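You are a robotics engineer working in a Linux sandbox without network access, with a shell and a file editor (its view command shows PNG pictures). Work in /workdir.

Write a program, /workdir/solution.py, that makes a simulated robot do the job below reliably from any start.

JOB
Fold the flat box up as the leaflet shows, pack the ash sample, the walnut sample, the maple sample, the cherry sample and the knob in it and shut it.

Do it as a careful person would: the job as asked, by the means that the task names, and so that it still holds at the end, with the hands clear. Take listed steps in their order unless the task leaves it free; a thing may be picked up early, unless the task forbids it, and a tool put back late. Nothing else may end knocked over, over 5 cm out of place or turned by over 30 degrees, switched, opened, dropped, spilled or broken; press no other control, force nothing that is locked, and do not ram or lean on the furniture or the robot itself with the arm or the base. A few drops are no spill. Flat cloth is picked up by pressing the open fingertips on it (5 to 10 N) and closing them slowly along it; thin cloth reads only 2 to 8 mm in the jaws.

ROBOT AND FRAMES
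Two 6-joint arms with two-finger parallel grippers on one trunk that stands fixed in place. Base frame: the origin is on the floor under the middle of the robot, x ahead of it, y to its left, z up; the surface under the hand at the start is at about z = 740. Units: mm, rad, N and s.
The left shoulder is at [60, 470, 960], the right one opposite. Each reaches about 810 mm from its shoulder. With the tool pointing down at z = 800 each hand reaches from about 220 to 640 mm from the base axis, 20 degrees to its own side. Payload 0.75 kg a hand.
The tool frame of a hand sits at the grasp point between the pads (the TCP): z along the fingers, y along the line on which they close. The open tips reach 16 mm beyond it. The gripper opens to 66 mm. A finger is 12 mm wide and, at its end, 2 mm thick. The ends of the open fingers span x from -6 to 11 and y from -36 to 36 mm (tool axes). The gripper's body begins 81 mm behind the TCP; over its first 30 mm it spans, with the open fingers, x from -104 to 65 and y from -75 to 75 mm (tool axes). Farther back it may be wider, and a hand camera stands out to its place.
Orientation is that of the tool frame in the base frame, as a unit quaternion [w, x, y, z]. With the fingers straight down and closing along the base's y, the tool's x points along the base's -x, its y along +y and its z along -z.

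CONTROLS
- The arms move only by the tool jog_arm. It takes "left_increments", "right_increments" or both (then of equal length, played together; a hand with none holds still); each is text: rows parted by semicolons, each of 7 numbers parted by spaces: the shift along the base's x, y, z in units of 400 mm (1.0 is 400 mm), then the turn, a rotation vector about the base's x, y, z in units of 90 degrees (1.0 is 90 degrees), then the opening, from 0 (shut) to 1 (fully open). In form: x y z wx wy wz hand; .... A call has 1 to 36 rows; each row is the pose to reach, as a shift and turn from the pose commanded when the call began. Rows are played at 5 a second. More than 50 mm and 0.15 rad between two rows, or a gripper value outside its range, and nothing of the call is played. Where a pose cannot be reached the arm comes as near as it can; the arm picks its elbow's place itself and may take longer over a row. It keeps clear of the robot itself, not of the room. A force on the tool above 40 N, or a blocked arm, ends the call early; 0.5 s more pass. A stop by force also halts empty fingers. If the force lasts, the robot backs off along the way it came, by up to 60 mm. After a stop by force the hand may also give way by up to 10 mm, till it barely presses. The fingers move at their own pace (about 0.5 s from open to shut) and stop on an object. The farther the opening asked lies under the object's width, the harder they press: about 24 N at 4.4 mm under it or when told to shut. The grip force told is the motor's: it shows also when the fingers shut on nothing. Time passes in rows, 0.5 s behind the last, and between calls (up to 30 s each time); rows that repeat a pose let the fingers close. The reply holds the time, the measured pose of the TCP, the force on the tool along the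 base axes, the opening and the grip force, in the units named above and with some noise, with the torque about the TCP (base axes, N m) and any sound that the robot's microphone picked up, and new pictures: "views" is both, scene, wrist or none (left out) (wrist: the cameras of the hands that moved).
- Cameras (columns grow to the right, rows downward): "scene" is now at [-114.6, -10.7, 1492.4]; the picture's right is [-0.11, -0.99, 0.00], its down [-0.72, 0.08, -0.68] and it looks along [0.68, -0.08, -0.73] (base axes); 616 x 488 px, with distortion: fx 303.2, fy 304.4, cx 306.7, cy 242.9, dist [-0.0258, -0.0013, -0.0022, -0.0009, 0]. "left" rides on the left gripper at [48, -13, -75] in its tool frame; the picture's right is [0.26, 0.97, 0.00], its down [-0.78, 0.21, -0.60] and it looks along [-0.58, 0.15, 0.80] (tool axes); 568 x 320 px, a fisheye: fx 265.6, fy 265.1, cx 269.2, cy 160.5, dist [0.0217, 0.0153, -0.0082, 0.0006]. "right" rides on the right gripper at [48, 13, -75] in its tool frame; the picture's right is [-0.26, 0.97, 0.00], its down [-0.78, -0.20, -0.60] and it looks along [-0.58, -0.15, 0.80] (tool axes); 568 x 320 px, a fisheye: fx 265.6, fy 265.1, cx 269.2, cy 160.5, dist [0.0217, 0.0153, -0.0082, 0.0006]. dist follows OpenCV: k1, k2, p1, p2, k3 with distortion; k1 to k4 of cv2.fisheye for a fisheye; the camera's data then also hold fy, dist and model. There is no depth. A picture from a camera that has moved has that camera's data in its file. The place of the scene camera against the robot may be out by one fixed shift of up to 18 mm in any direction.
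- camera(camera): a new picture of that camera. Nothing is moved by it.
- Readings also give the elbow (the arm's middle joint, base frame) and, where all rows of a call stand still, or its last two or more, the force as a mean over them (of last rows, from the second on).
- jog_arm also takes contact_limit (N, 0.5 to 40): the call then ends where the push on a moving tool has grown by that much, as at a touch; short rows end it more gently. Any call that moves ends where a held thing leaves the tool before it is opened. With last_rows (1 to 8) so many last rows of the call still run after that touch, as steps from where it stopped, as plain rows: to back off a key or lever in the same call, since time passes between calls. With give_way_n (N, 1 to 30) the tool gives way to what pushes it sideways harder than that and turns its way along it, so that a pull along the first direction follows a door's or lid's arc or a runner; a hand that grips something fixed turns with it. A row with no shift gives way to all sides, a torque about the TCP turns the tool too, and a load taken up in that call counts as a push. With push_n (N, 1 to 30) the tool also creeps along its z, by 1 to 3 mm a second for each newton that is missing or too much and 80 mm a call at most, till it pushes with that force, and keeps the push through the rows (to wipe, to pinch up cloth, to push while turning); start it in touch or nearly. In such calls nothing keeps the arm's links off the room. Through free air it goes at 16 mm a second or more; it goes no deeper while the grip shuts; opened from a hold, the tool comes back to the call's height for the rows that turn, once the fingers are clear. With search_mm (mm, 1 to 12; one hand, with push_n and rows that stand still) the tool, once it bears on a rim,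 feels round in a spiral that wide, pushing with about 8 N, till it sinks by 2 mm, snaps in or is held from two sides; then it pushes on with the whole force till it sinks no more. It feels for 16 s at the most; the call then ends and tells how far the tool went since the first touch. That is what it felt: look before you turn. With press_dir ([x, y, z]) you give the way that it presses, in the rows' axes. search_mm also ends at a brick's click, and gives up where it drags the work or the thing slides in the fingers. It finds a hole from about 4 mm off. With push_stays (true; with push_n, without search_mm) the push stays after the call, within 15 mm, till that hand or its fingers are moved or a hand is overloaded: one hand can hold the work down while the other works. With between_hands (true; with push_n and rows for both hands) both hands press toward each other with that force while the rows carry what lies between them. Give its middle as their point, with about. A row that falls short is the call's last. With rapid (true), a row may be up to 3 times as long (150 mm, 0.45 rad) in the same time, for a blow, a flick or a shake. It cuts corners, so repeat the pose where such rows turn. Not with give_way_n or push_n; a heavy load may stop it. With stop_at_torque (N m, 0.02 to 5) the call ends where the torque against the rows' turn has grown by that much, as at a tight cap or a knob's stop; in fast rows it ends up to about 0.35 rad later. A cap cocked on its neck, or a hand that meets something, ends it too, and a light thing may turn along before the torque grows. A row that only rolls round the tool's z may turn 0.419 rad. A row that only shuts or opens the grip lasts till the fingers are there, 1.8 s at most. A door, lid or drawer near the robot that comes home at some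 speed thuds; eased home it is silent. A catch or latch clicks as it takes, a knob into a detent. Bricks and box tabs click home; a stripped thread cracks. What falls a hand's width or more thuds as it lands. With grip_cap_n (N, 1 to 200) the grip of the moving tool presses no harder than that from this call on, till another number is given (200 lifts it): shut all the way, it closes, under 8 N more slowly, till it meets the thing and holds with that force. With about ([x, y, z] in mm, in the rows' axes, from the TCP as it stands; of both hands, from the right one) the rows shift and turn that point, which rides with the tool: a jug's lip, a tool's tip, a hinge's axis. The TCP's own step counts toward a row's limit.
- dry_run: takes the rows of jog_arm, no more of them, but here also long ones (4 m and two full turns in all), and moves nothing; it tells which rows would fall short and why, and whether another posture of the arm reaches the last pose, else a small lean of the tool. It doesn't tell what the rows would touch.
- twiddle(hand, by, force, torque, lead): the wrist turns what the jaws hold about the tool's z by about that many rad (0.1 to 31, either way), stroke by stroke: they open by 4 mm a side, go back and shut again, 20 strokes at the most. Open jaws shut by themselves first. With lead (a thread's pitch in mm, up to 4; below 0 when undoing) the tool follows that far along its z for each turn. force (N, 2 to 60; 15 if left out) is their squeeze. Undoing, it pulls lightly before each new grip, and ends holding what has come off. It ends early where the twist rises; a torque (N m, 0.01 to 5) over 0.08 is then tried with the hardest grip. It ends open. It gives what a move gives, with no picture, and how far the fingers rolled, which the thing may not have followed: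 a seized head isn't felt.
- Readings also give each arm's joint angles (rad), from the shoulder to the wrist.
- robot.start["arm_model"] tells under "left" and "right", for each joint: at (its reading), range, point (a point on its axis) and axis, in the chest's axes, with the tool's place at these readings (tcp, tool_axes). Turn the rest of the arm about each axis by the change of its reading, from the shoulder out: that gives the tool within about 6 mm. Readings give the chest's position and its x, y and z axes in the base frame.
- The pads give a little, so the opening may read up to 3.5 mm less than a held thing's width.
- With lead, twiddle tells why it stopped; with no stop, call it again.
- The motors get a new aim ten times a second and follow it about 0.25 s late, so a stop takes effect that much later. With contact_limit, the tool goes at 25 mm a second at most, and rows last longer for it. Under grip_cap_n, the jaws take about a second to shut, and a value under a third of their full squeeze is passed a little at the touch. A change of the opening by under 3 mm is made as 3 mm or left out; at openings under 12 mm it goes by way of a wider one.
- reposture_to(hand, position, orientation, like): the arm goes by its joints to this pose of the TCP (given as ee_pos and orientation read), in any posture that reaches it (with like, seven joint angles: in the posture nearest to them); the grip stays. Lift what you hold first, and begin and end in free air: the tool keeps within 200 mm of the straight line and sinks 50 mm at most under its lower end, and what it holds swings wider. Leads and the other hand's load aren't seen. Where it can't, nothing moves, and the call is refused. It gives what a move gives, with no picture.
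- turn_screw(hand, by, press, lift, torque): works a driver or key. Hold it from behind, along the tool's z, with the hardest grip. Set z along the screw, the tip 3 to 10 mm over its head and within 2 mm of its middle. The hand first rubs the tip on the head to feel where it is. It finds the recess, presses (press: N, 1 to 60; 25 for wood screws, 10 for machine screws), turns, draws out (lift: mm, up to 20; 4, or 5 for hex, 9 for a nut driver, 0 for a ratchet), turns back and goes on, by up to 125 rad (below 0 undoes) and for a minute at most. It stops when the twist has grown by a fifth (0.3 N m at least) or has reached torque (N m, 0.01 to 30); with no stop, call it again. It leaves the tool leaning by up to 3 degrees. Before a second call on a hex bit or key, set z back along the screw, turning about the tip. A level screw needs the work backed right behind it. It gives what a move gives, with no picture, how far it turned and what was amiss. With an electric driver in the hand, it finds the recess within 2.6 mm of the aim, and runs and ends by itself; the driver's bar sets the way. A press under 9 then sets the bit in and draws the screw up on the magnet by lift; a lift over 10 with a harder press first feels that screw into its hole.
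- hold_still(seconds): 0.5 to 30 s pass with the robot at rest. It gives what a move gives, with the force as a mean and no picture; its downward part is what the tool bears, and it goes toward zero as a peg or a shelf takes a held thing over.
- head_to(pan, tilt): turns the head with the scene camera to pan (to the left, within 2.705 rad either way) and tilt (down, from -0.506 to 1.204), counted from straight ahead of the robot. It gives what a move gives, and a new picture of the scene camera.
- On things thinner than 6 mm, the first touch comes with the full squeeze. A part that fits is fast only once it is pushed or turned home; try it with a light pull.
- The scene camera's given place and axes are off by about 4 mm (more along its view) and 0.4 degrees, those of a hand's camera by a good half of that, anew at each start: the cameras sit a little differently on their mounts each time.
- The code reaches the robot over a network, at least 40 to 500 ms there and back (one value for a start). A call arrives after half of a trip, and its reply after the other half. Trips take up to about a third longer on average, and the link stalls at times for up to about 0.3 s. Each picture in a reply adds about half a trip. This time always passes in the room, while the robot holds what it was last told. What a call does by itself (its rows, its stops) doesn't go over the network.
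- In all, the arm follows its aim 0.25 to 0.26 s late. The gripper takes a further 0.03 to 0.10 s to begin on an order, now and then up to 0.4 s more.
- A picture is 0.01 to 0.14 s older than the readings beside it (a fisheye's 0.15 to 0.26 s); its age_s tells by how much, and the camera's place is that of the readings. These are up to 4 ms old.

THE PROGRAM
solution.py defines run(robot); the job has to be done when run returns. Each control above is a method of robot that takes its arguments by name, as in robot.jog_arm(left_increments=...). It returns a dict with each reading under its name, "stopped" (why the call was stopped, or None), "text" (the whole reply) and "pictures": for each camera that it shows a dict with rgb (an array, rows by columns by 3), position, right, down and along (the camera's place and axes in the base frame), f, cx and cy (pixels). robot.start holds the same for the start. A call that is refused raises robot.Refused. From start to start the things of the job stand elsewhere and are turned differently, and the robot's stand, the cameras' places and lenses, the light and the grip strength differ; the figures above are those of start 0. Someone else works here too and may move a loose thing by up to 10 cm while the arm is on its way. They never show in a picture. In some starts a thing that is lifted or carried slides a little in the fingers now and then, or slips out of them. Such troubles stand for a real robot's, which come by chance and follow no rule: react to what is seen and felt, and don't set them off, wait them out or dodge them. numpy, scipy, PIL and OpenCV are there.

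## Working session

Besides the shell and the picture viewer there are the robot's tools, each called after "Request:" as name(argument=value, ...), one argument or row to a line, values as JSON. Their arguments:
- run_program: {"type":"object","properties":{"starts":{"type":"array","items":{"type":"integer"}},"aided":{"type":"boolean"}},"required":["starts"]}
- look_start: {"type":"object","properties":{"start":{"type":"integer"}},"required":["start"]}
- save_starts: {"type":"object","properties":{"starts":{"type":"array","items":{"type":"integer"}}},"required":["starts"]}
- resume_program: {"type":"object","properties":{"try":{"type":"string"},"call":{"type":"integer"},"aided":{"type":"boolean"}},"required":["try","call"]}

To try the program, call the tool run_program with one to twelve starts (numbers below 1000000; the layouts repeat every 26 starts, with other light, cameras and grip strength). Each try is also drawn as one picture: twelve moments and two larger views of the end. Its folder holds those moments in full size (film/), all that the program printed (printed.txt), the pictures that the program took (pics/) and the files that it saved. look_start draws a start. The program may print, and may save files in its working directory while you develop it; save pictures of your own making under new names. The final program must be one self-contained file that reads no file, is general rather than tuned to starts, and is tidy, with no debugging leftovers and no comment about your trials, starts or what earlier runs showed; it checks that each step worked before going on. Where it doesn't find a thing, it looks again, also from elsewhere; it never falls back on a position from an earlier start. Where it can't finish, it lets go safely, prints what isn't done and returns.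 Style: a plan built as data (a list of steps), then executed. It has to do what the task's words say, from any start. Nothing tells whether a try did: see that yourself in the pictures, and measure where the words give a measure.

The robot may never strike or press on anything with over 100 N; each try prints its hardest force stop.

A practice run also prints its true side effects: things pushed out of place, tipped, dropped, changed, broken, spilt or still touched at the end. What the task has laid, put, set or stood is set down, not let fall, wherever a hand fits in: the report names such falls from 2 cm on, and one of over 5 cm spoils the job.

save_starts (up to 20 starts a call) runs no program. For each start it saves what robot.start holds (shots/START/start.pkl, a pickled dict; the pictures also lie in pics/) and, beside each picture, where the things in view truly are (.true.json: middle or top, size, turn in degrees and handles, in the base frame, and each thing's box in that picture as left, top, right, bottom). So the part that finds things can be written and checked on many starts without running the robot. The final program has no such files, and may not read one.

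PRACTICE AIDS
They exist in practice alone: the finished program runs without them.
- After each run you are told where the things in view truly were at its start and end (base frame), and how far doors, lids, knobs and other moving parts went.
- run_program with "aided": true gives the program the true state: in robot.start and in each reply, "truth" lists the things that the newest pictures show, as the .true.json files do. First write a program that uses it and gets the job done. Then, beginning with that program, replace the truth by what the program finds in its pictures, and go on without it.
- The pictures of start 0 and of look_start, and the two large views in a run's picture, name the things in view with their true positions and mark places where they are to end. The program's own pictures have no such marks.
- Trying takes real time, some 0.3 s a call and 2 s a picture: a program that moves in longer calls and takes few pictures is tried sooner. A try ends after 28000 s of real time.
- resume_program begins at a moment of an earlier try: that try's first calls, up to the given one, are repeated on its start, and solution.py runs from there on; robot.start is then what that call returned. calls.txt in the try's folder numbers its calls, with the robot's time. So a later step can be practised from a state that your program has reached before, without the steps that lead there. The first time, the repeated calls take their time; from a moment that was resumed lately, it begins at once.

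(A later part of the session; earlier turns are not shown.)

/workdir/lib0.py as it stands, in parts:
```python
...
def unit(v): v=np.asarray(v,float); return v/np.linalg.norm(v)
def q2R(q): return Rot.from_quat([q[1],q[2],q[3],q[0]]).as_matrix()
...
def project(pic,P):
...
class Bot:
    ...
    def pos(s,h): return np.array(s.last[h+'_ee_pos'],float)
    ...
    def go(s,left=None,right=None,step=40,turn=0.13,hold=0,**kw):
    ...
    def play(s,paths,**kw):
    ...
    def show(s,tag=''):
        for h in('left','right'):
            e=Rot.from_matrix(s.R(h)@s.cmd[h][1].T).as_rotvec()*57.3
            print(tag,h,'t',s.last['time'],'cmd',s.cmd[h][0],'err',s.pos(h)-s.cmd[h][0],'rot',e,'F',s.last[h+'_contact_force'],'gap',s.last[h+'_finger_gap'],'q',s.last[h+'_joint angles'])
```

View /tmp/a.png

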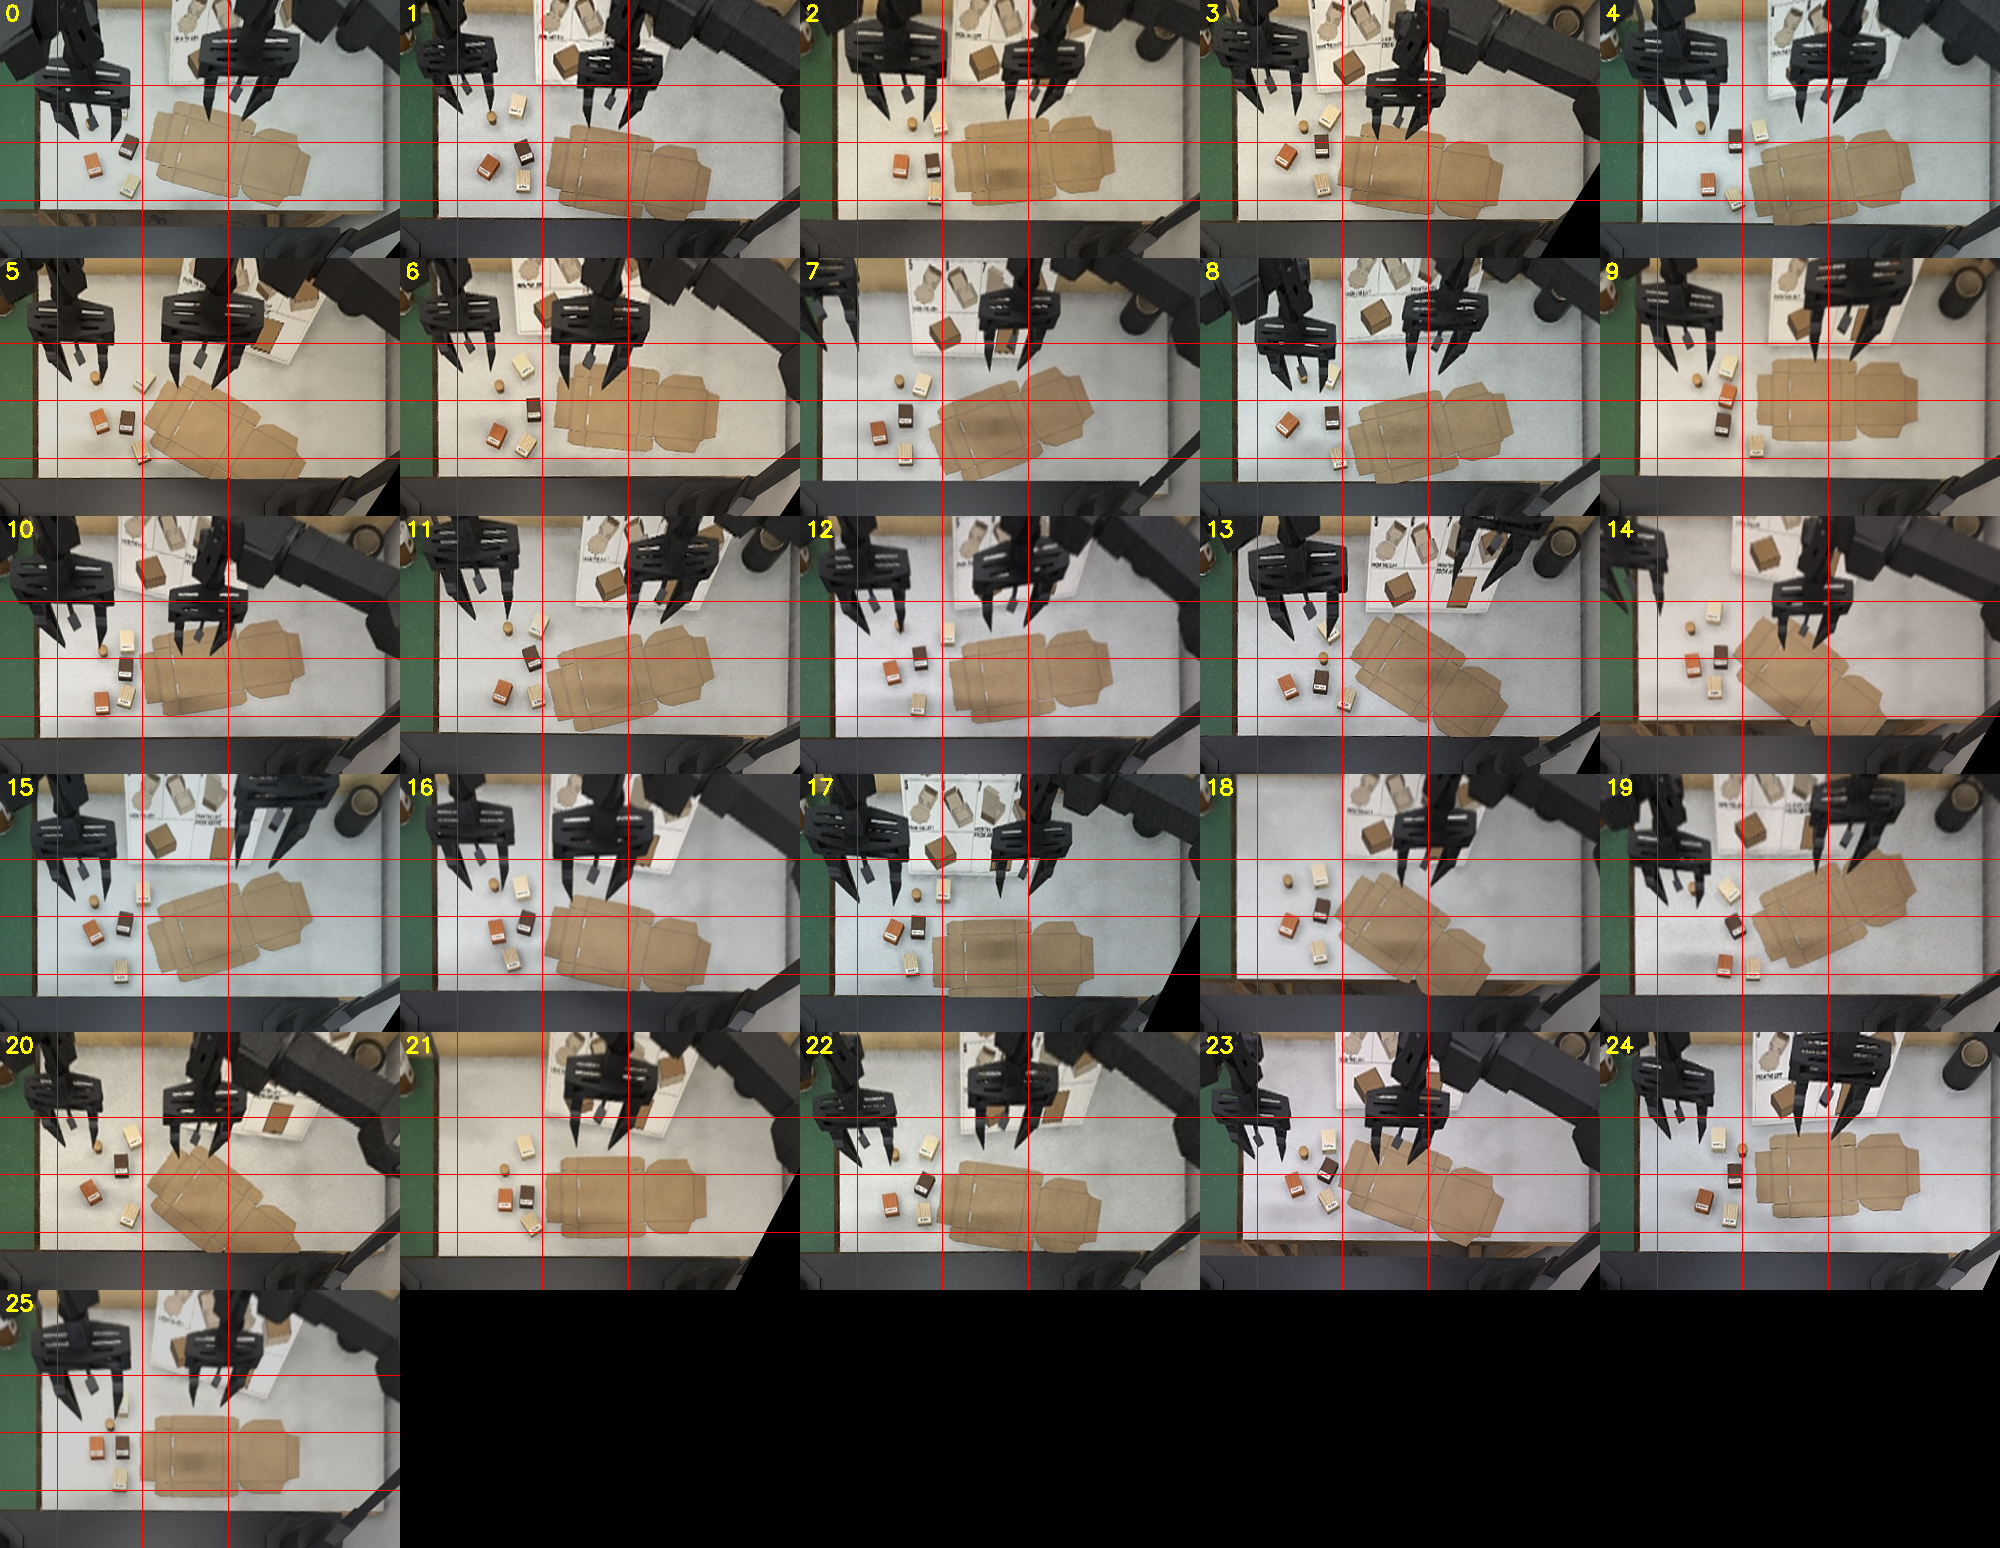

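```bash
cd /workdir; cat > kin.py <<'E'
from lib0 import *
def fk_model(m,q):
    R=np.eye(3); t=np.zeros(3)
    for i in range(7):
        a=np.array(m['axis'][i]); 
        if not a.any(): continue
        p=np.array(m['point'][i]); Ri=Rot.from_rotvec(unit(a)*(q[i]-m['at'][i])).as_matrix()
        t=t+R@(p-Ri@p); R=R@Ri
    return R@np.array(m['tcp'])+t+[0,0,960], R@np.array(m['tool_axes']).T
if __name__=='__main__':
    np.set_printoptions(precision=3)
    for s in (0,1,2):
      d=pickle.load(open(f'shots/{s}/start.pkl','rb'))
      for h in ('left','right'):
        m=d['arm_model'][h]
        p,R=fk_model(m,np.zeros(7)); print(h,p,R.round(3).tolist())
        # zero-pose joint points
        Rr=np.eye(3); t=np.zeros(3)
        for i in range(7):
            a=np.array(m['axis'][i])
            if not a.any(): continue
            pp=np.array(m['point'][i])
            if s==0: print('   ',i,Rr@pp+t,Rr@a)
            Ri=Rot.from_rotvec(unit(a)*(-m['at'][i])).as_matrix(); t=t+Rr@(pp-Ri@pp); Rr=Rr@Ri
    d=pickle.load(open(f'shots/0/start.pkl','rb'))
    print(fk_model(d['arm_model']['right'],[0.592, 0.97, 0.0, 0.897, -0.503, 0.771, 0.848]), np.array([660,-150,840])+[-6.9,-2.6,-5.8])
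E
python3 kin.py
```

```text
left [ 119.524  470.037 1759.775] [[1.0, 0.001, -0.001], [-0.001, 1.0, -0.0], [0.001, 0.0, 1.0]]
    0 [ 60.  470.  -48.1] [ 0.  0. -1.]
    1 [ 60. 470.   0.] [0. 1. 0.]
    3 [119.532 469.978 299.959] [ 0.  1. -0.]
    4 [119.548 469.942 499.997] [-0. -0. -1.]
    5 [119.506 470.036 600.024] [-0.  1.  0.]
    6 [119.566 470.021 704.752] [-0.  0. -1.]
right [ 119.523 -470.05  1759.734] [[1.0, -0.001, -0.001], [0.001, 1.0, -0.0], [0.001, -0.0, 1.0]]
    0 [  60. -470.  -48.] [0. 0. 1.]
    1 [  60. -470.   -0.] [0. 1. 0.]
    3 [ 119.531 -469.936  299.986] [0. 1. 0.]
    4 [ 119.523 -469.978  499.961] [-0. -0.  1.]
    5 [ 119.521 -469.967  599.987] [ 0.  1. -0.]
    6 [ 119.528 -470.047  704.712] [-0.  0.  1.]
left [ 119.447  469.968 1759.753] [[1.0, 0.001, -0.001], [-0.001, 1.0, -0.0], [0.001, 0.0, 1.0]]
right [ 119.456 -469.952 1759.791] [[1.0, -0.001, -0.001], [0.001, 1.0, -0.0], [0.001, 0.0, 1.0]]
left [ 119.481  470.019 1759.782] [[1.0, 0.001, -0.001], [-0.001, 1.0, -0.0], [0.001, -0.0, 1.0]]
right [ 119.317 -470.049 1759.774] [[1.0, -0.001, -0.001], [0.001, 1.0, 0.0], [0.001, 0.0, 1.0]]
(array([ 653.045, -152.18 ,  834.497]), array([[-0.793, -0.016,  0.609],
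       [-0.016,  1.   ,  0.005],
       [-0.609, -0.006, -0.793]])) [ 653.1 -152.6  834.2]
```

```bash
cd /workdir; cat >> lib0.py <<'E'
SIDE={'left':1,'right':-1}
LO=np.array([-3.054,-1.815,0.035,-3.054,-1.832,-3.054]); HI=np.array([3.054,1.221,3.106,3.054,2.199,3.054])
def Rz(a): c,s=np.cos(a),np.sin(a); return np.array([[c,-s,0],[s,c,0],[0,0,1.]])
def Ry(a): c,s=np.cos(a),np.sin(a); return np.array([[c,0,s],[0,1.,0],[-s,0,c]])
def Rx(a): c,s=np.cos(a),np.sin(a); return np.array([[1.,0,0],[0,c,-s],[0,s,c]])
def fk(h,q):
    s=-SIDE[h]; R=Rz(s*q[0])@Ry(q[1]); p=np.array([60,470*SIDE[h],960.])+R@[59.5,0,300]
    R=R@Ry(q[2]); p=p+R@[0,0,300]; R=R@Rz(s*q[3])@Ry(q[4])@Rz(s*q[5])
    return p+R@[0,0,199.8],R
def ik(h,p,R,flip=False):
    s=-SIDE[h]; w=p-199.8*R[:,2]-[60,470*SIDE[h],960.]
    a=np.arctan2(w[1],w[0]); r=np.hypot(w[0],w[1]); d=np.hypot(r,w[2]); L=np.hypot(59.5,300); o=np.arctan2(59.5,300)
    c=(d*d-L*L-300**2)/(2*L*300)
    if abs(c)>1: return None
    e=np.arccos(c); q1=np.arctan2(r,w[2])-np.arctan2(300*np.sin(e),L+300*c)-o; q2=e+o
    M=(Rz(a)@Ry(q1+q2)).T@R; k=-1 if flip else 1
    q4=k*np.arccos(np.clip(M[2,2],-1,1)); q3=np.arctan2(k*M[1,2],k*M[0,2]); q5=np.arctan2(k*M[2,1],-k*M[2,0])
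    return np.array([s*a,q1,q2,s*q3,q4,s*q5])
def qof(r,h): return np.delete(np.array(r[h+'_joint angles']),2)
def tool(az,tilt,roll=0):
    """fingers lean by tilt (deg) from straight down, pointing toward azimuth az; roll 0: closing line level, camera on the low side"""
    return Rz(np.radians(az))@Ry(np.pi-np.radians(tilt))@Rz(np.radians(roll))
def tr(r,names=None):
    out={}
    for t in r.get('truth',[]):
        n=t['name'].replace('flat box ','')
        if 'now' in t: out[n]=t['now']
        elif n=='flat box': out['box']=(t['centre'],t['yaw'],t['tilt'])
    return out
def settle(b,tol=1.0,n=4,gain=1.0,**tg):
    for i in range(n):
        a={}
        for h,(p,R) in tg.items():
            e=np.asarray(p,float)-b.pos(h); w=Rot.from_matrix(R@b.R(h).T).as_rotvec()
            if np.linalg.norm(e)>tol: a[h]=(b.cmd[h][0]+gain*e,Rot.from_rotvec(gain*w).as_matrix()@b.cmd[h][1],None)
        if not a: break
        b.go(hold=1,**a)
E
python3 -c "
from lib0 import *
np.set_printoptions(precision=3)
d=pickle.load(open('shots/0/start.pkl','rb'))
for h in SIDE:
    q=qof(d,h); p,R=fk(h,q); print(p,d[h+'_ee_pos'],np.abs(R-q2R(d[h+'_orientation'])).max(),ik(h,p,R),q)
print(tool(0,0)); print(tool(0,35))
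"
cat > e2.py <<'E'
def run(robot):
    b=Bot(robot)
    # right hand presents its fingers, left camera looks at them
    RL=tool(-90,54)   # camera looks level along -y
    b.go(left=((380,90,900),RL,1),right=((380,-110,960),tool(0,0),1),hold=3,views='both'); b.show()
    b.go(right=((380,-40,900),tool(0,0),1),hold=3); robot.camera(camera='left'); b.show()
    b.go(right=(None,tool(90,0),1),hold=3); robot.camera(camera='left'); b.show()
    b.go(right=(None,tool(90,0),0),hold=5,views='wrist'); robot.camera(camera='left'); b.show()
    b.go(right=(None,tool(0,0),0),hold=5); robot.camera(camera='left'); b.show()
    b.go(right=((380,-200,930),tool(0,0),0),hold=5); robot.camera(camera='left'); b.show()
    b.go(left=((300,250,1000),tool(0,0),1))
    # stiffness against the table
    p=np.array([320,-50,775.]); R=tool(57,20)
    b.go(right=(p,R,0),hold=2); settle(b,right=(p,R)); b.show()
    for k in range(16):
        b.go(right=(b.cmd['right'][0]+[0,0,-3],None,None),hold=3)
        print(k,b.cmd['right'][0],b.pos('right'),b.last['right_mean force'],qof(b.last,'right').tolist())
    print(tr(b.last))
    b.go(right=(b.cmd['right'][0]+[0,0,100],None,None),hold=3)
E
cat lib0.py e2.py > solution.py
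```

```text
[ 272.38    97.23  1053.667] [272.2, 97.1, 1053.6] 0.002881445697160912 [1.052 0.258 1.251 0.002 1.655 1.049] [1.052 0.258 1.251 0.002 1.655 1.049]
[ 308.935 -172.197 1063.653] [309.3, -171.7, 1063.6] 0.0004322104715746254 [0.873 0.112 1.419 0.003 1.632 0.867] [0.873 0.112 1.419 0.003 1.632 0.867]
[[-1.  0.  0.]
 [ 0.  1.  0.]
 [-0.  0. -1.]]
[[-0.819  0.     0.574]
 [ 0.     1.     0.   ]
 [-0.574  0.    -0.819]]
```

Request:
run_program(
  starts=[0],
  aided=true,
)

```text
start 0: the program ran to its end; ended at 61 s after 34 calls; force stops 1, the hardest at 41 N; side effects: none; picture: runs/004_start0/film.png
truly, at the start (base frame, mm): flat box middle [487.0, -220.0, 741.0], turned 165.0 degrees; ash sample middle [352.0, 46.0, 749.0], turned -116.0 degrees; flat box inside top [486.0, -221.0, 743.0], turned 165.0 degrees; walnut sample middle [488.0, 50.0, 749.0], turned -113.0 degrees; maple sample middle [623.0, 78.0, 749.0], turned -93.0 degrees; cherry sample middle [423.0, 172.0, 749.0], turned -74.0 degrees; knob middle [562.0, 181.0, 754.0], turned -76.0 degrees; flat box right side middle [374.0, -190.0, 741.0], turned to 0.0 degrees (shut 90.0, open 0.0); flat box right front ear middle [403.0, -77.0, 741.0], turned to -0.0 degrees (shut 90.0, open 0.0); flat box right back ear middle [344.0, -303.0, 741.0], turned to 0.0 degrees (shut 90.0, open 0.0); flat box front wall middle [517.0, -106.0, 741.0], turned to -0.0 degrees (shut 90.0, open 0.0); flat box back wall middle [457.0, -333.0, 741.0], turned to -0.0 degrees (shut 90.0, open 0.0); flat box wall top middle [524.0, -78.0, 741.0], turned to -0.0 degrees (shut 90.0, open 0.0); flat box right lid wing middle [325.0, -418.0, 741.0], turned to 0.0 degrees (shut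 90.0, open 0.0); flat box inner wall middle [531.0, -51.0, 741.0], turned to -0.0 degrees (shut 90.0, open 0.0); flat box lid middle [429.0, -442.0, 741.0], turned to 0.0 degrees (shut 90.0, open 0.0)
truly, at the end (base frame, mm): flat box middle [487.0, -220.0, 741.0], turned 165.0 degrees; ash sample middle [352.0, 46.0, 749.0], turned -116.0 degrees; flat box inside top [486.0, -221.0, 743.0], turned 165.0 degrees; walnut sample middle [488.0, 50.0, 749.0], turned -113.0 degrees; maple sample middle [623.0, 78.0, 749.0], turned -93.0 degrees; cherry sample middle [423.0, 172.0, 749.0], turned -74.0 degrees; knob middle [562.0, 181.0, 754.0], turned -76.0 degrees; flat box right front ear middle [403.0, -77.0, 741.0], turned to -0.0 degrees (shut 90.0, open 0.0); flat box right side middle [374.0, -190.0, 741.0], turned to 0.0 degrees (shut 90.0, open 0.0); flat box front wall middle [517.0, -106.0, 741.0], turned to -0.0 degrees (shut 90.0, open 0.0); flat box wall top middle [524.0, -78.0, 741.0], turned to -0.0 degrees (shut 90.0, open 0.0); flat box inner wall middle [531.0, -51.0, 741.0], turned to -0.0 degrees (shut 90.0, open 0.0); flat box right back ear middle [344.0, -303.0, 741.0], turned to 0.0 degrees (shut 90.0, open 0.0); flat box back wall middle [457.0, -333.0, 741.0], turned to -0.0 degrees (shut 90.0, open 0.0); flat box left front ear middle [630.0, -136.0, 741.0], turned to -0.0 degrees (shut 90.0, open 0.0); flat box left side middle [600.0, -249.0, 741.0], turned to 0.0 degrees (shut 90.0, open 0.0)
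truly, parts that move: flat box right side turns from 90 (shut) to 0 (open) degrees: 0 at the start, 0 to 0 on the way, 0 at the end; flat box right front ear turns from 90 (shut) to 0 (open) degrees: -0 at the start, -0 to -0 on the way, -0 at the end; flat box right back ear turns from 90 (shut) to 0 (open) degrees: 0 at the start, 0 to 0 on the way, 0 at the end; flat box front wall turns from 90 (shut) to 0 (open) degrees: -0 at the start, -0 to -0 on the way, -0 at the end; flat box back wall turns from 90 (shut) to 0 (open) degrees: -0 at the start, -0 to -0 on the way, -0 at the end; flat box wall top turns from 90 (shut) to 0 (open) degrees: -0 at the start, -0 to -0 on the way, -0 at the end; flat box right lid wing turns from 90 (shut) to 0 (open) degrees: 0 at the start, 0 to 0 on the way, 0 at the end; flat box inner wall turns from 90 (shut) to 0 (open) degrees: -0 at the start, -0 to -0 on the way, -0 at the end
 F [2.8, 2.9, 0.7] gap 0.0 q [0.702, 0.281, 0.0, 1.649, 0.002, 1.22, 0.702]
 left t 33.7 cmd [ 300.  250. 1000.] err [-4.6  2.1 -2. ] rot [ 0.3  0.8 -0.5] F [-0.4, 0.1, -2.1] gap 66.0 q [0.744, -0.094, 0.0, 1.888, 0.007, 1.361, 0.733]
 right t 33.7 cmd [319.8 -44.6 776. ] err [-0.8 -5.9 -3.3] rot [ 0.   0.9 -0.2] F [0.0, 1.6, -1.3] gap 0.0 q [1.021, 0.592, 0.0, 1.778, -0.019, 0.429, 0.042]
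0 [319.8 -44.6 773. ] [319.3 -50.  772.9] [0.35, 0.76, 0.56] [1.021, 0.592, 1.778, -0.019, 0.426, 0.042]
1 [319.8 -44.6 770. ] [319.9 -49.3 772.6] [-0.03, 0.12, 1.63] [1.021, 0.593, 1.778, -0.019, 0.421, 0.042]
2 [319.8 -44.6 767. ] [319.7 -49.2 769.7] [0.11, 0.0, 1.55] [1.021, 0.6, 1.778, -0.019, 0.414, 0.042]
3 [319.8 -44.6 764. ] [320.1 -48.9 767.7] [0.4, 0.28, 1.24] [1.021, 0.606, 1.778, -0.019, 0.405, 0.042]
4 [319.8 -44.6 761. ] [319.7 -49.  764.6] [0.1, -0.36, 1.09] [1.021, 0.613, 1.778, -0.019, 0.401, 0.042]
5 [319.8 -44.6 758. ] [319.7 -49.3 761.3] [0.34, 0.06, 1.39] [1.021, 0.62, 1.778, -0.019, 0.393, 0.042]
6 [319.8 -44.6 755. ] [319.4 -49.7 759.6] [-1.31, -3.86, 7.12] [1.021, 0.625, 1.778, -0.019, 0.391, 0.042]
7 [319.8 -44.6 752. ] [319.5 -49.6 759.5] [-3.44, -6.55, 11.57] [1.021, 0.625, 1.778, -0.021, 0.391, 0.042]
8 [319.8 -44.6 749. ] [319.5 -49.5 759.5] [-5.43, -10.08, 17.81] [1.021, 0.625, 1.778, -0.021, 0.391, 0.042]
9 [319.8 -44.6 746. ] [319.6 -49.5 759.4] [-7.74, -13.85, 23.87] [1.021, 0.625, 1.778, -0.021, 0.389, 0.042]
10 [319.8 -44.6 743. ] [319.6 -49.4 759.4] [-9.49, -17.3, 28.85] [1.021, 0.625, 1.778, -0.021, 0.389, 0.04]
STOPPED stopped in row 3 (right hand): the force on the tool passed its limit at 41 N (the readings are from after the stop); the commanded pose is now the measured one
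11 [319.8 -44.6 740. ] [322.9 -50.4 759.5] [-11.36, -19.44, 33.18] [1.014, 0.625, 1.778, -0.014, 0.386, 0.038]
12 [319.8 -44.6 737. ] [323.2 -49.1 759.8] [0.15, 0.31, 1.06] [1.014, 0.625, 1.778, -0.014, 0.379, 0.038]
13 [319.8 -44.6 734. ] [323.1 -49.1 759.3] [-0.97, -2.47, 4.63] [1.014, 0.627, 1.778, -0.014, 0.377, 0.038]
14 [319.8 -44.6 731. ] [323.2 -49.  759.3] [-3.59, -7.13, 11.77] [1.014, 0.627, 1.778, -0.014, 0.377, 0.038]
15 [319.8 -44.6 728. ] [323.3 -48.6 759.2] [-5.6, -9.93, 16.64] [1.016, 0.627, 1.778, -0.023, 0.374, 0.04]
{'box': ([487.0, -220.0, 741.0], 165.0, 0), 'right front ear': -0.0, 'right side': 0.0, 'front wall': -0.0, 'wall top': -0.0, 'inner wall': -0.0, 'right back ear': 0.0, 'back wall': -0.0, 'left front ear': -0.0, 'left side': 0.0}
```

```bash
cd /workdir; cat > mont.py <<'E'
import cv2,glob,sys,numpy as np
# mont.py out cols scale files...   (wrist pictures are turned upright)
out,cols,sc=sys.argv[1],int(sys.argv[2]),float(sys.argv[3]); ims=[]
for f in sys.argv[4:]:
    im=cv2.imread(f)
    if f.endswith(('left.png','right.png')): im=im[::-1,::-1].copy()
    elif im.shape[0]==488: im=cv2.resize(im[150:390,95:521],(568,320),interpolation=cv2.INTER_CUBIC)
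    im=(255*np.clip(im/np.percentile(im,97),0,1)**0.7).astype(np.uint8)
    im=cv2.resize(im,None,fx=sc,fy=sc,interpolation=cv2.INTER_CUBIC if sc>1 else cv2.INTER_AREA); cv2.putText(im,f.split('/')[-1][:-4],(5,18),0,.55,(0,0,255),2); ims.append(im)
while len(ims)%cols: ims.append(ims[0]*0)
cv2.imwrite(out,np.vstack([np.hstack(ims[i:i+cols]) for i in range(0,len(ims),cols)]))
E
ls runs/004_start0/pics/*.png; head -14 runs/004_start0/printed.txt; python3 mont.py /tmp/a.png 2 1.5 $(ls runs/004_start0/pics/*left.png | tail -n +3) $(ls runs/004_start0/pics/*right.png | tail -n 1)
```

```text
runs/004_start0/pics/000_left.png
runs/004_start0/pics/000_right.png
runs/004_start0/pics/000_scene.png
runs/004_start0/pics/001_left.png
runs/004_start0/pics/001_right.png
runs/004_start0/pics/001_scene.png
runs/004_start0/pics/003_left.png
runs/004_start0/pics/006_left.png
runs/004_start0/pics/007_right.png
runs/004_start0/pics/008_left.png
runs/004_start0/pics/011_left.png
runs/004_start0/pics/013_left.png
 left t 4.1 cmd [380.  90. 900.] err [-4.5  2.1  0.4] rot [ 0.5  1.8 -1. ] F [-3.5, 1.5, 0.5] gap 66.0 q [0.593, 0.37, 0.0, 1.927, 1.337, 0.78, -1.974]
 right t 4.1 cmd [ 380. -110.  960.] err [-5.3 -2.4 -1.5] rot [-0.5  0.3  0.2] F [-3.8, -4.0, -0.6] gap 66.0 q [0.85, 0.445, 0.0, 1.285, 0.0, 1.426, 0.845]
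 left t 6.5 cmd [380.  90. 900.] err [-4.4  2.2  0.4] rot [ 0.5  1.8 -1. ] F [-2.8, 1.7, 1.1] gap 66.0 q [0.593, 0.37, 0.0, 1.927, 1.337, 0.78, -1.974]
 right t 6.5 cmd [380. -40. 900.] err [-1.9 -6.1 -2.2] rot [-0.5  0.3  0.2] F [-4.1, -5.7, -1.1] gap 66.0 q [0.927, 0.693, 0.0, 1.065, 0.0, 1.395, 0.923]
 left t 10.9 cmd [380.  90. 900.] err [-4.4  2.2  0.4] rot [ 0.5  1.8 -1. ] F [-3.9, 0.7, 1.2] gap 66.0 q [0.593, 0.37, 0.0, 1.927, 1.337, 0.78, -1.974]
 right t 10.9 cmd [380. -40. 900.] err [-5.  -2.5 -3.6] rot [-0.2  1.9 -0.3] F [-3.8, -3.8, -0.4] gap 66.0 q [0.927, 0.709, 0.0, 1.038, 0.023, 1.419, -0.642]
 left t 13.7 cmd [380.  90. 900.] err [-4.4  2.2  0.4] rot [ 0.5  1.8 -1. ] F [-3.0, 1.1, 0.2] gap 66.0 q [0.593, 0.37, 0.0, 1.927, 1.337, 0.78, -1.974]
 right t 13.7 cmd [380. -40. 900.] err [-3.6 -2.1 -3.1] rot [-0.2  1.6 -0.2] F [-1.6, -2.6, 0.2] gap 0.0 q [0.927, 0.71, 0.0, 1.035, 0.019, 1.417, -0.646]
 left t 18.7 cmd [380.  90. 900.] err [-4.4  2.2  0.4] rot [ 0.4  1.8 -1.1] F [-2.4, 1.6, 1.0] gap 66.0 q [0.593, 0.37, 0.0, 1.927, 1.337, 0.78, -1.974]
 right t 18.7 cmd [380. -40. 900.] err [ 0.  -3.9 -9. ] rot [-0.6  0.5  0.1] F [1.0, 1.3, -0.6] gap 0.0 q [0.927, 0.71, 0.0, 1.054, 0.0, 1.389, 0.925]
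 left t 21.9 cmd [380.  90. 900.] err [-4.3  2.2  0.4] rot [ 0.4  1.8 -1.1] F [-3.9, 1.9, 0.9] gap 66.0 q [0.593, 0.37, 0.0, 1.925, 1.337, 0.78, -1.974]
 right t 21.9 cmd [ 380. -200.  930.] err [ 0.   1.1 -3.5] rot [-0.3  0.3 -0. ] F [2.8, 2.9, 0.7] gap 0.0 q [0.702, 0.281, 0.0, 1.649, 0.002, 1.22, 0.702]
 left t 33.7 cmd [ 300.  250. 1000.] err [-4.6  2.1 -2. ] rot [ 0.3  0.8 -0.5] F [-0.4, 0.1, -2.1] gap 66.0 q [0.744, -0.094, 0.0, 1.888, 0.007, 1.361, 0.733]
 right t 33.7 cmd [319.8 -44.6 776. ] err [-0.8 -5.9 -3.3] rot [ 0.   0.9 -0.2] F [0.0, 1.6, -1.3] gap 0.0 q [1.021, 0.592, 0.0, 1.778, -0.019, 0.429, 0.042]
```

View /tmp/a.png

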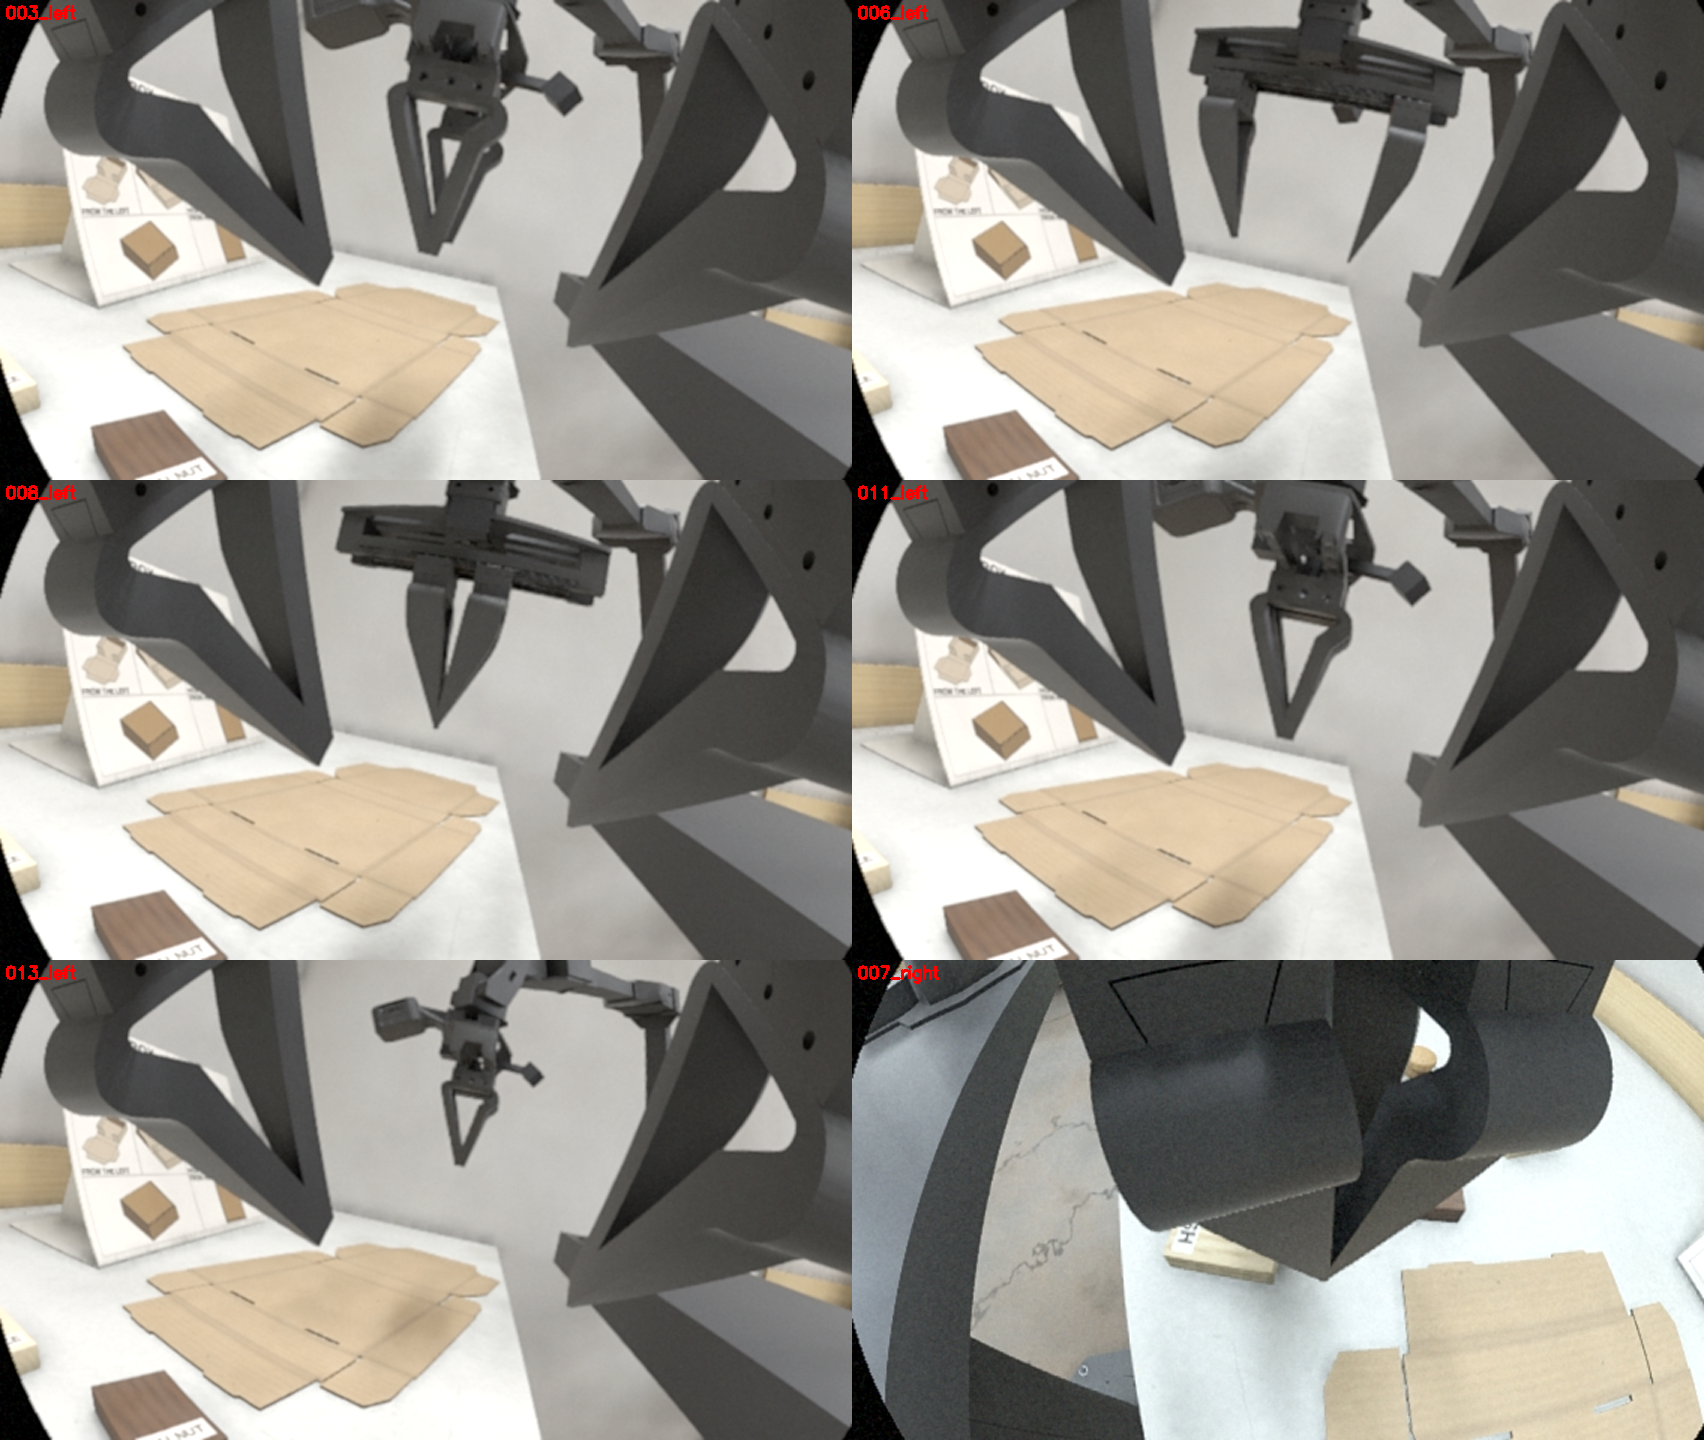

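```bash
cd /workdir; cat > dev.py <<'E'
from lib0 import *
def load(f):
    p=json.load(open(f.replace('.png','.json'))); p={k:(np.array(v) if isinstance(v,list) else v) for k,v in p.items()}
    p['rgb']=cv2.imread(f)[...,::-1].copy(); return p
def rect(pic,o,a,b,ra,rb,res):
    A,B=np.meshgrid(np.arange(ra[0],ra[1],res),np.arange(rb[0],rb[1],res))
    uv=project(pic,o+A.reshape(-1,1)*a+B.reshape(-1,1)*b).reshape(*A.shape,2).astype(np.float32)
    return cv2.remap(pic['rgb'],uv[...,0],uv[...,1],cv2.INTER_CUBIC)
def grid(im,ra,rb,res,st=20):
    im=im.copy()
    for a in range(int(np.ceil(ra[0]/st)*st),ra[1],st):
        x=int((a-ra[0])/res); cv2.line(im,(x,0),(x,im.shape[0]),(255,0,0),1); cv2.putText(im,str(a),(x+2,12),0,.4,(0,0,255),1)
    for b in range(int(np.ceil(rb[0]/st)*st),rb[1],st):
        y=int((b-rb[0])/res); cv2.line(im,(0,y),(im.shape[1],y),(255,0,0),1); cv2.putText(im,str(b),(2,y-2),0,.4,(0,0,255),1)
    return im
E
python3 -c "
from dev import *
ims=[]
for f,q,ax in (('011',[0.927, 0.71, 1.054, 0.0, 1.389, 0.925],0),('008',[0.927, 0.71, 1.035, 0.019, 1.417, -0.646],1)):
    p,R=fk('right',q); pic=load(f'runs/004_start0/pics/{f}_left.png')
    ims.append(grid(rect(pic,p,R[:,ax],R[:,2],(-110,90),(-150,40),.25),(-110,90),(-150,40),.25,10))
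cv2.imwrite('/tmp/a.png',(255*(np.hstack(ims)[...,::-1]/255)**.7).astype(np.uint8))"
```

```text
(no output)
```

View /tmp/a.png

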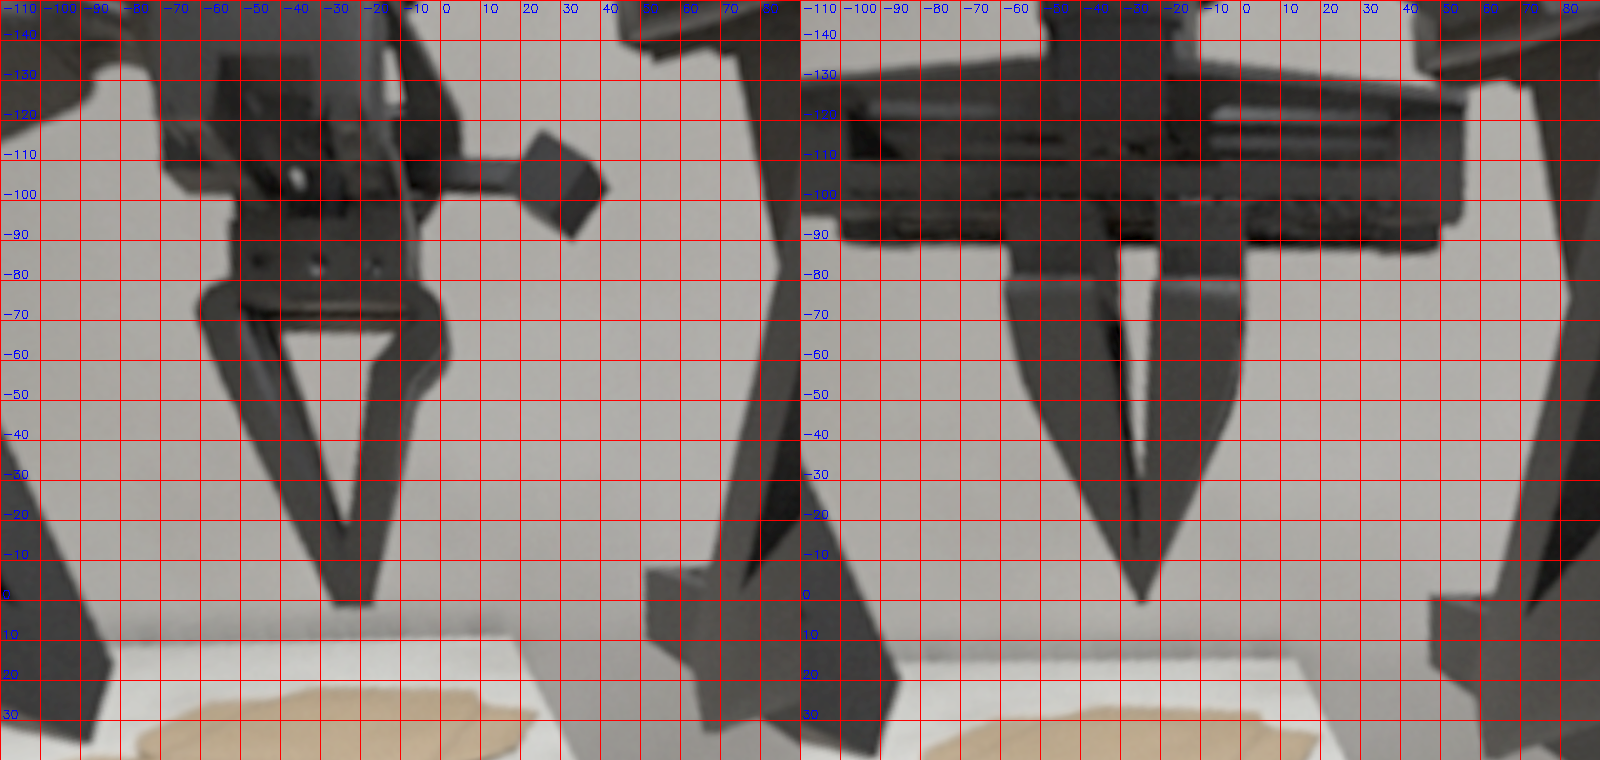

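```bash
cd /workdir; cat >> lib0.py <<'E'
CAM={'left':(np.array([48,-13,-75.]),unit([-.58,.15,.8])),'right':(np.array([48,13,-75.]),unit([-.58,-.15,.8]))}
BODY=np.array([[x,y,z] for x,y,z in [(0,36,16),(0,-36,16),(-25,75,-75),(-25,-75,-75),(25,75,-75),(25,-75,-75),(65,0,-85),(-104,25,-110),(-104,-25,-110)]],float)
def jmove(b,hold=2,grip={},**kw):
    tg={h:kw.pop(h) for h in SIDE if h in kw}
    n=2
    q0={}
    for h,q in tg.items():
        c=[ik(h,*b.cmd[h][:2],flip=f) for f in (False,True)]; m=qof(b.last,h)
        q0[h]=min(c,key=lambda a:np.abs(a-m).max()) if c[0] is not None else m
    while True:
        paths={h:[(*fk(h,q0[h]+(q-q0[h])*k/n),grip.get(h,b.cmd[h][2])) for k in range(n+1)] for h,q in tg.items()}
        if all(np.linalg.norm(a[0]-c[0])<42 and Rot.from_matrix(a[1]@c[1].T).magnitude()<.14 for pa in paths.values() for a,c in zip(pa,pa[1:])) and all(np.abs(q-q0[h]).max()/n<.2 for h,q in tg.items()): break
        n+=1
    return b.play({h:pa[1:]+[pa[-1]]*hold for h,pa in paths.items()},**kw)
E
cat > e3.py <<'E'
def run(robot):
    b=Bot(robot); rng=np.random.default_rng(int(abs(robot.start['left_ee_pos'][0])*10))
    box=[t for t in robot.start['truth'] if t['name']=='flat box'][0]; c=np.array(box['centre'])
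    data=[]
    def ok(h,q):
        p,R=fk(h,q); P=p+BODY@R.T
        return P[:,2].min()>790 and P[:,0].max()<620 and P[:,0].min()>240 and (q>LO+.1).all() and (q<HI-.1).all()
    park={'left':ik('left',np.array([330,330,1050.]),tool(0,0)),'right':ik('right',np.array([330,-520,1050.]),tool(0,0))}
    for h,o in (('right','left'),('left','right')):
        jmove(b,**{o:park[o]})
        for k in range(28 if h=='right' else 22):
            for tries in range(100000):
                p=np.array([rng.uniform(300,600),rng.uniform(-550,0) if h=='right' else rng.uniform(-180,150),rng.uniform(810,1000)])
                az=np.degrees(np.arctan2(p[1]-470*SIDE[h],p[0]-60))+rng.uniform(-70,70)
                R=tool(az,rng.uniform(-15,50),rng.uniform(-170,170)); q=ik(h,p,R)
                if q is None or q[4]<.3 or q[2]<.5 or abs(q[3])>1.6: continue
                cp=p+R@CAM[h][0]; d=R@unit([-.35,0,.9]); hit=cp+d*(741-cp[2])/d[2]
                if d[2]>-.6 or abs(hit[0]-c[0])>90 or not -260<hit[1]-c[1]<140: continue
                q0=qof(b.last,h)
                if np.abs(q-q0).max()>2.2 and tries<20000: continue
                if all(ok(h,q0+(q-q0)*t) for t in np.linspace(.1,1,10)): break
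            else: continue
            jmove(b,hold=3,**{h:q})
            r=robot.camera(camera=h)
            data.append((h,b.last,r,[x.copy() for x in b.cmd[h][:2]],q))
        jmove(b,**{h:park[h]})
    pickle.dump((robot.start,data),open('cal.pkl','wb'))
E
cat lib0.py e3.py > solution.py
```

```text
(no output)
```

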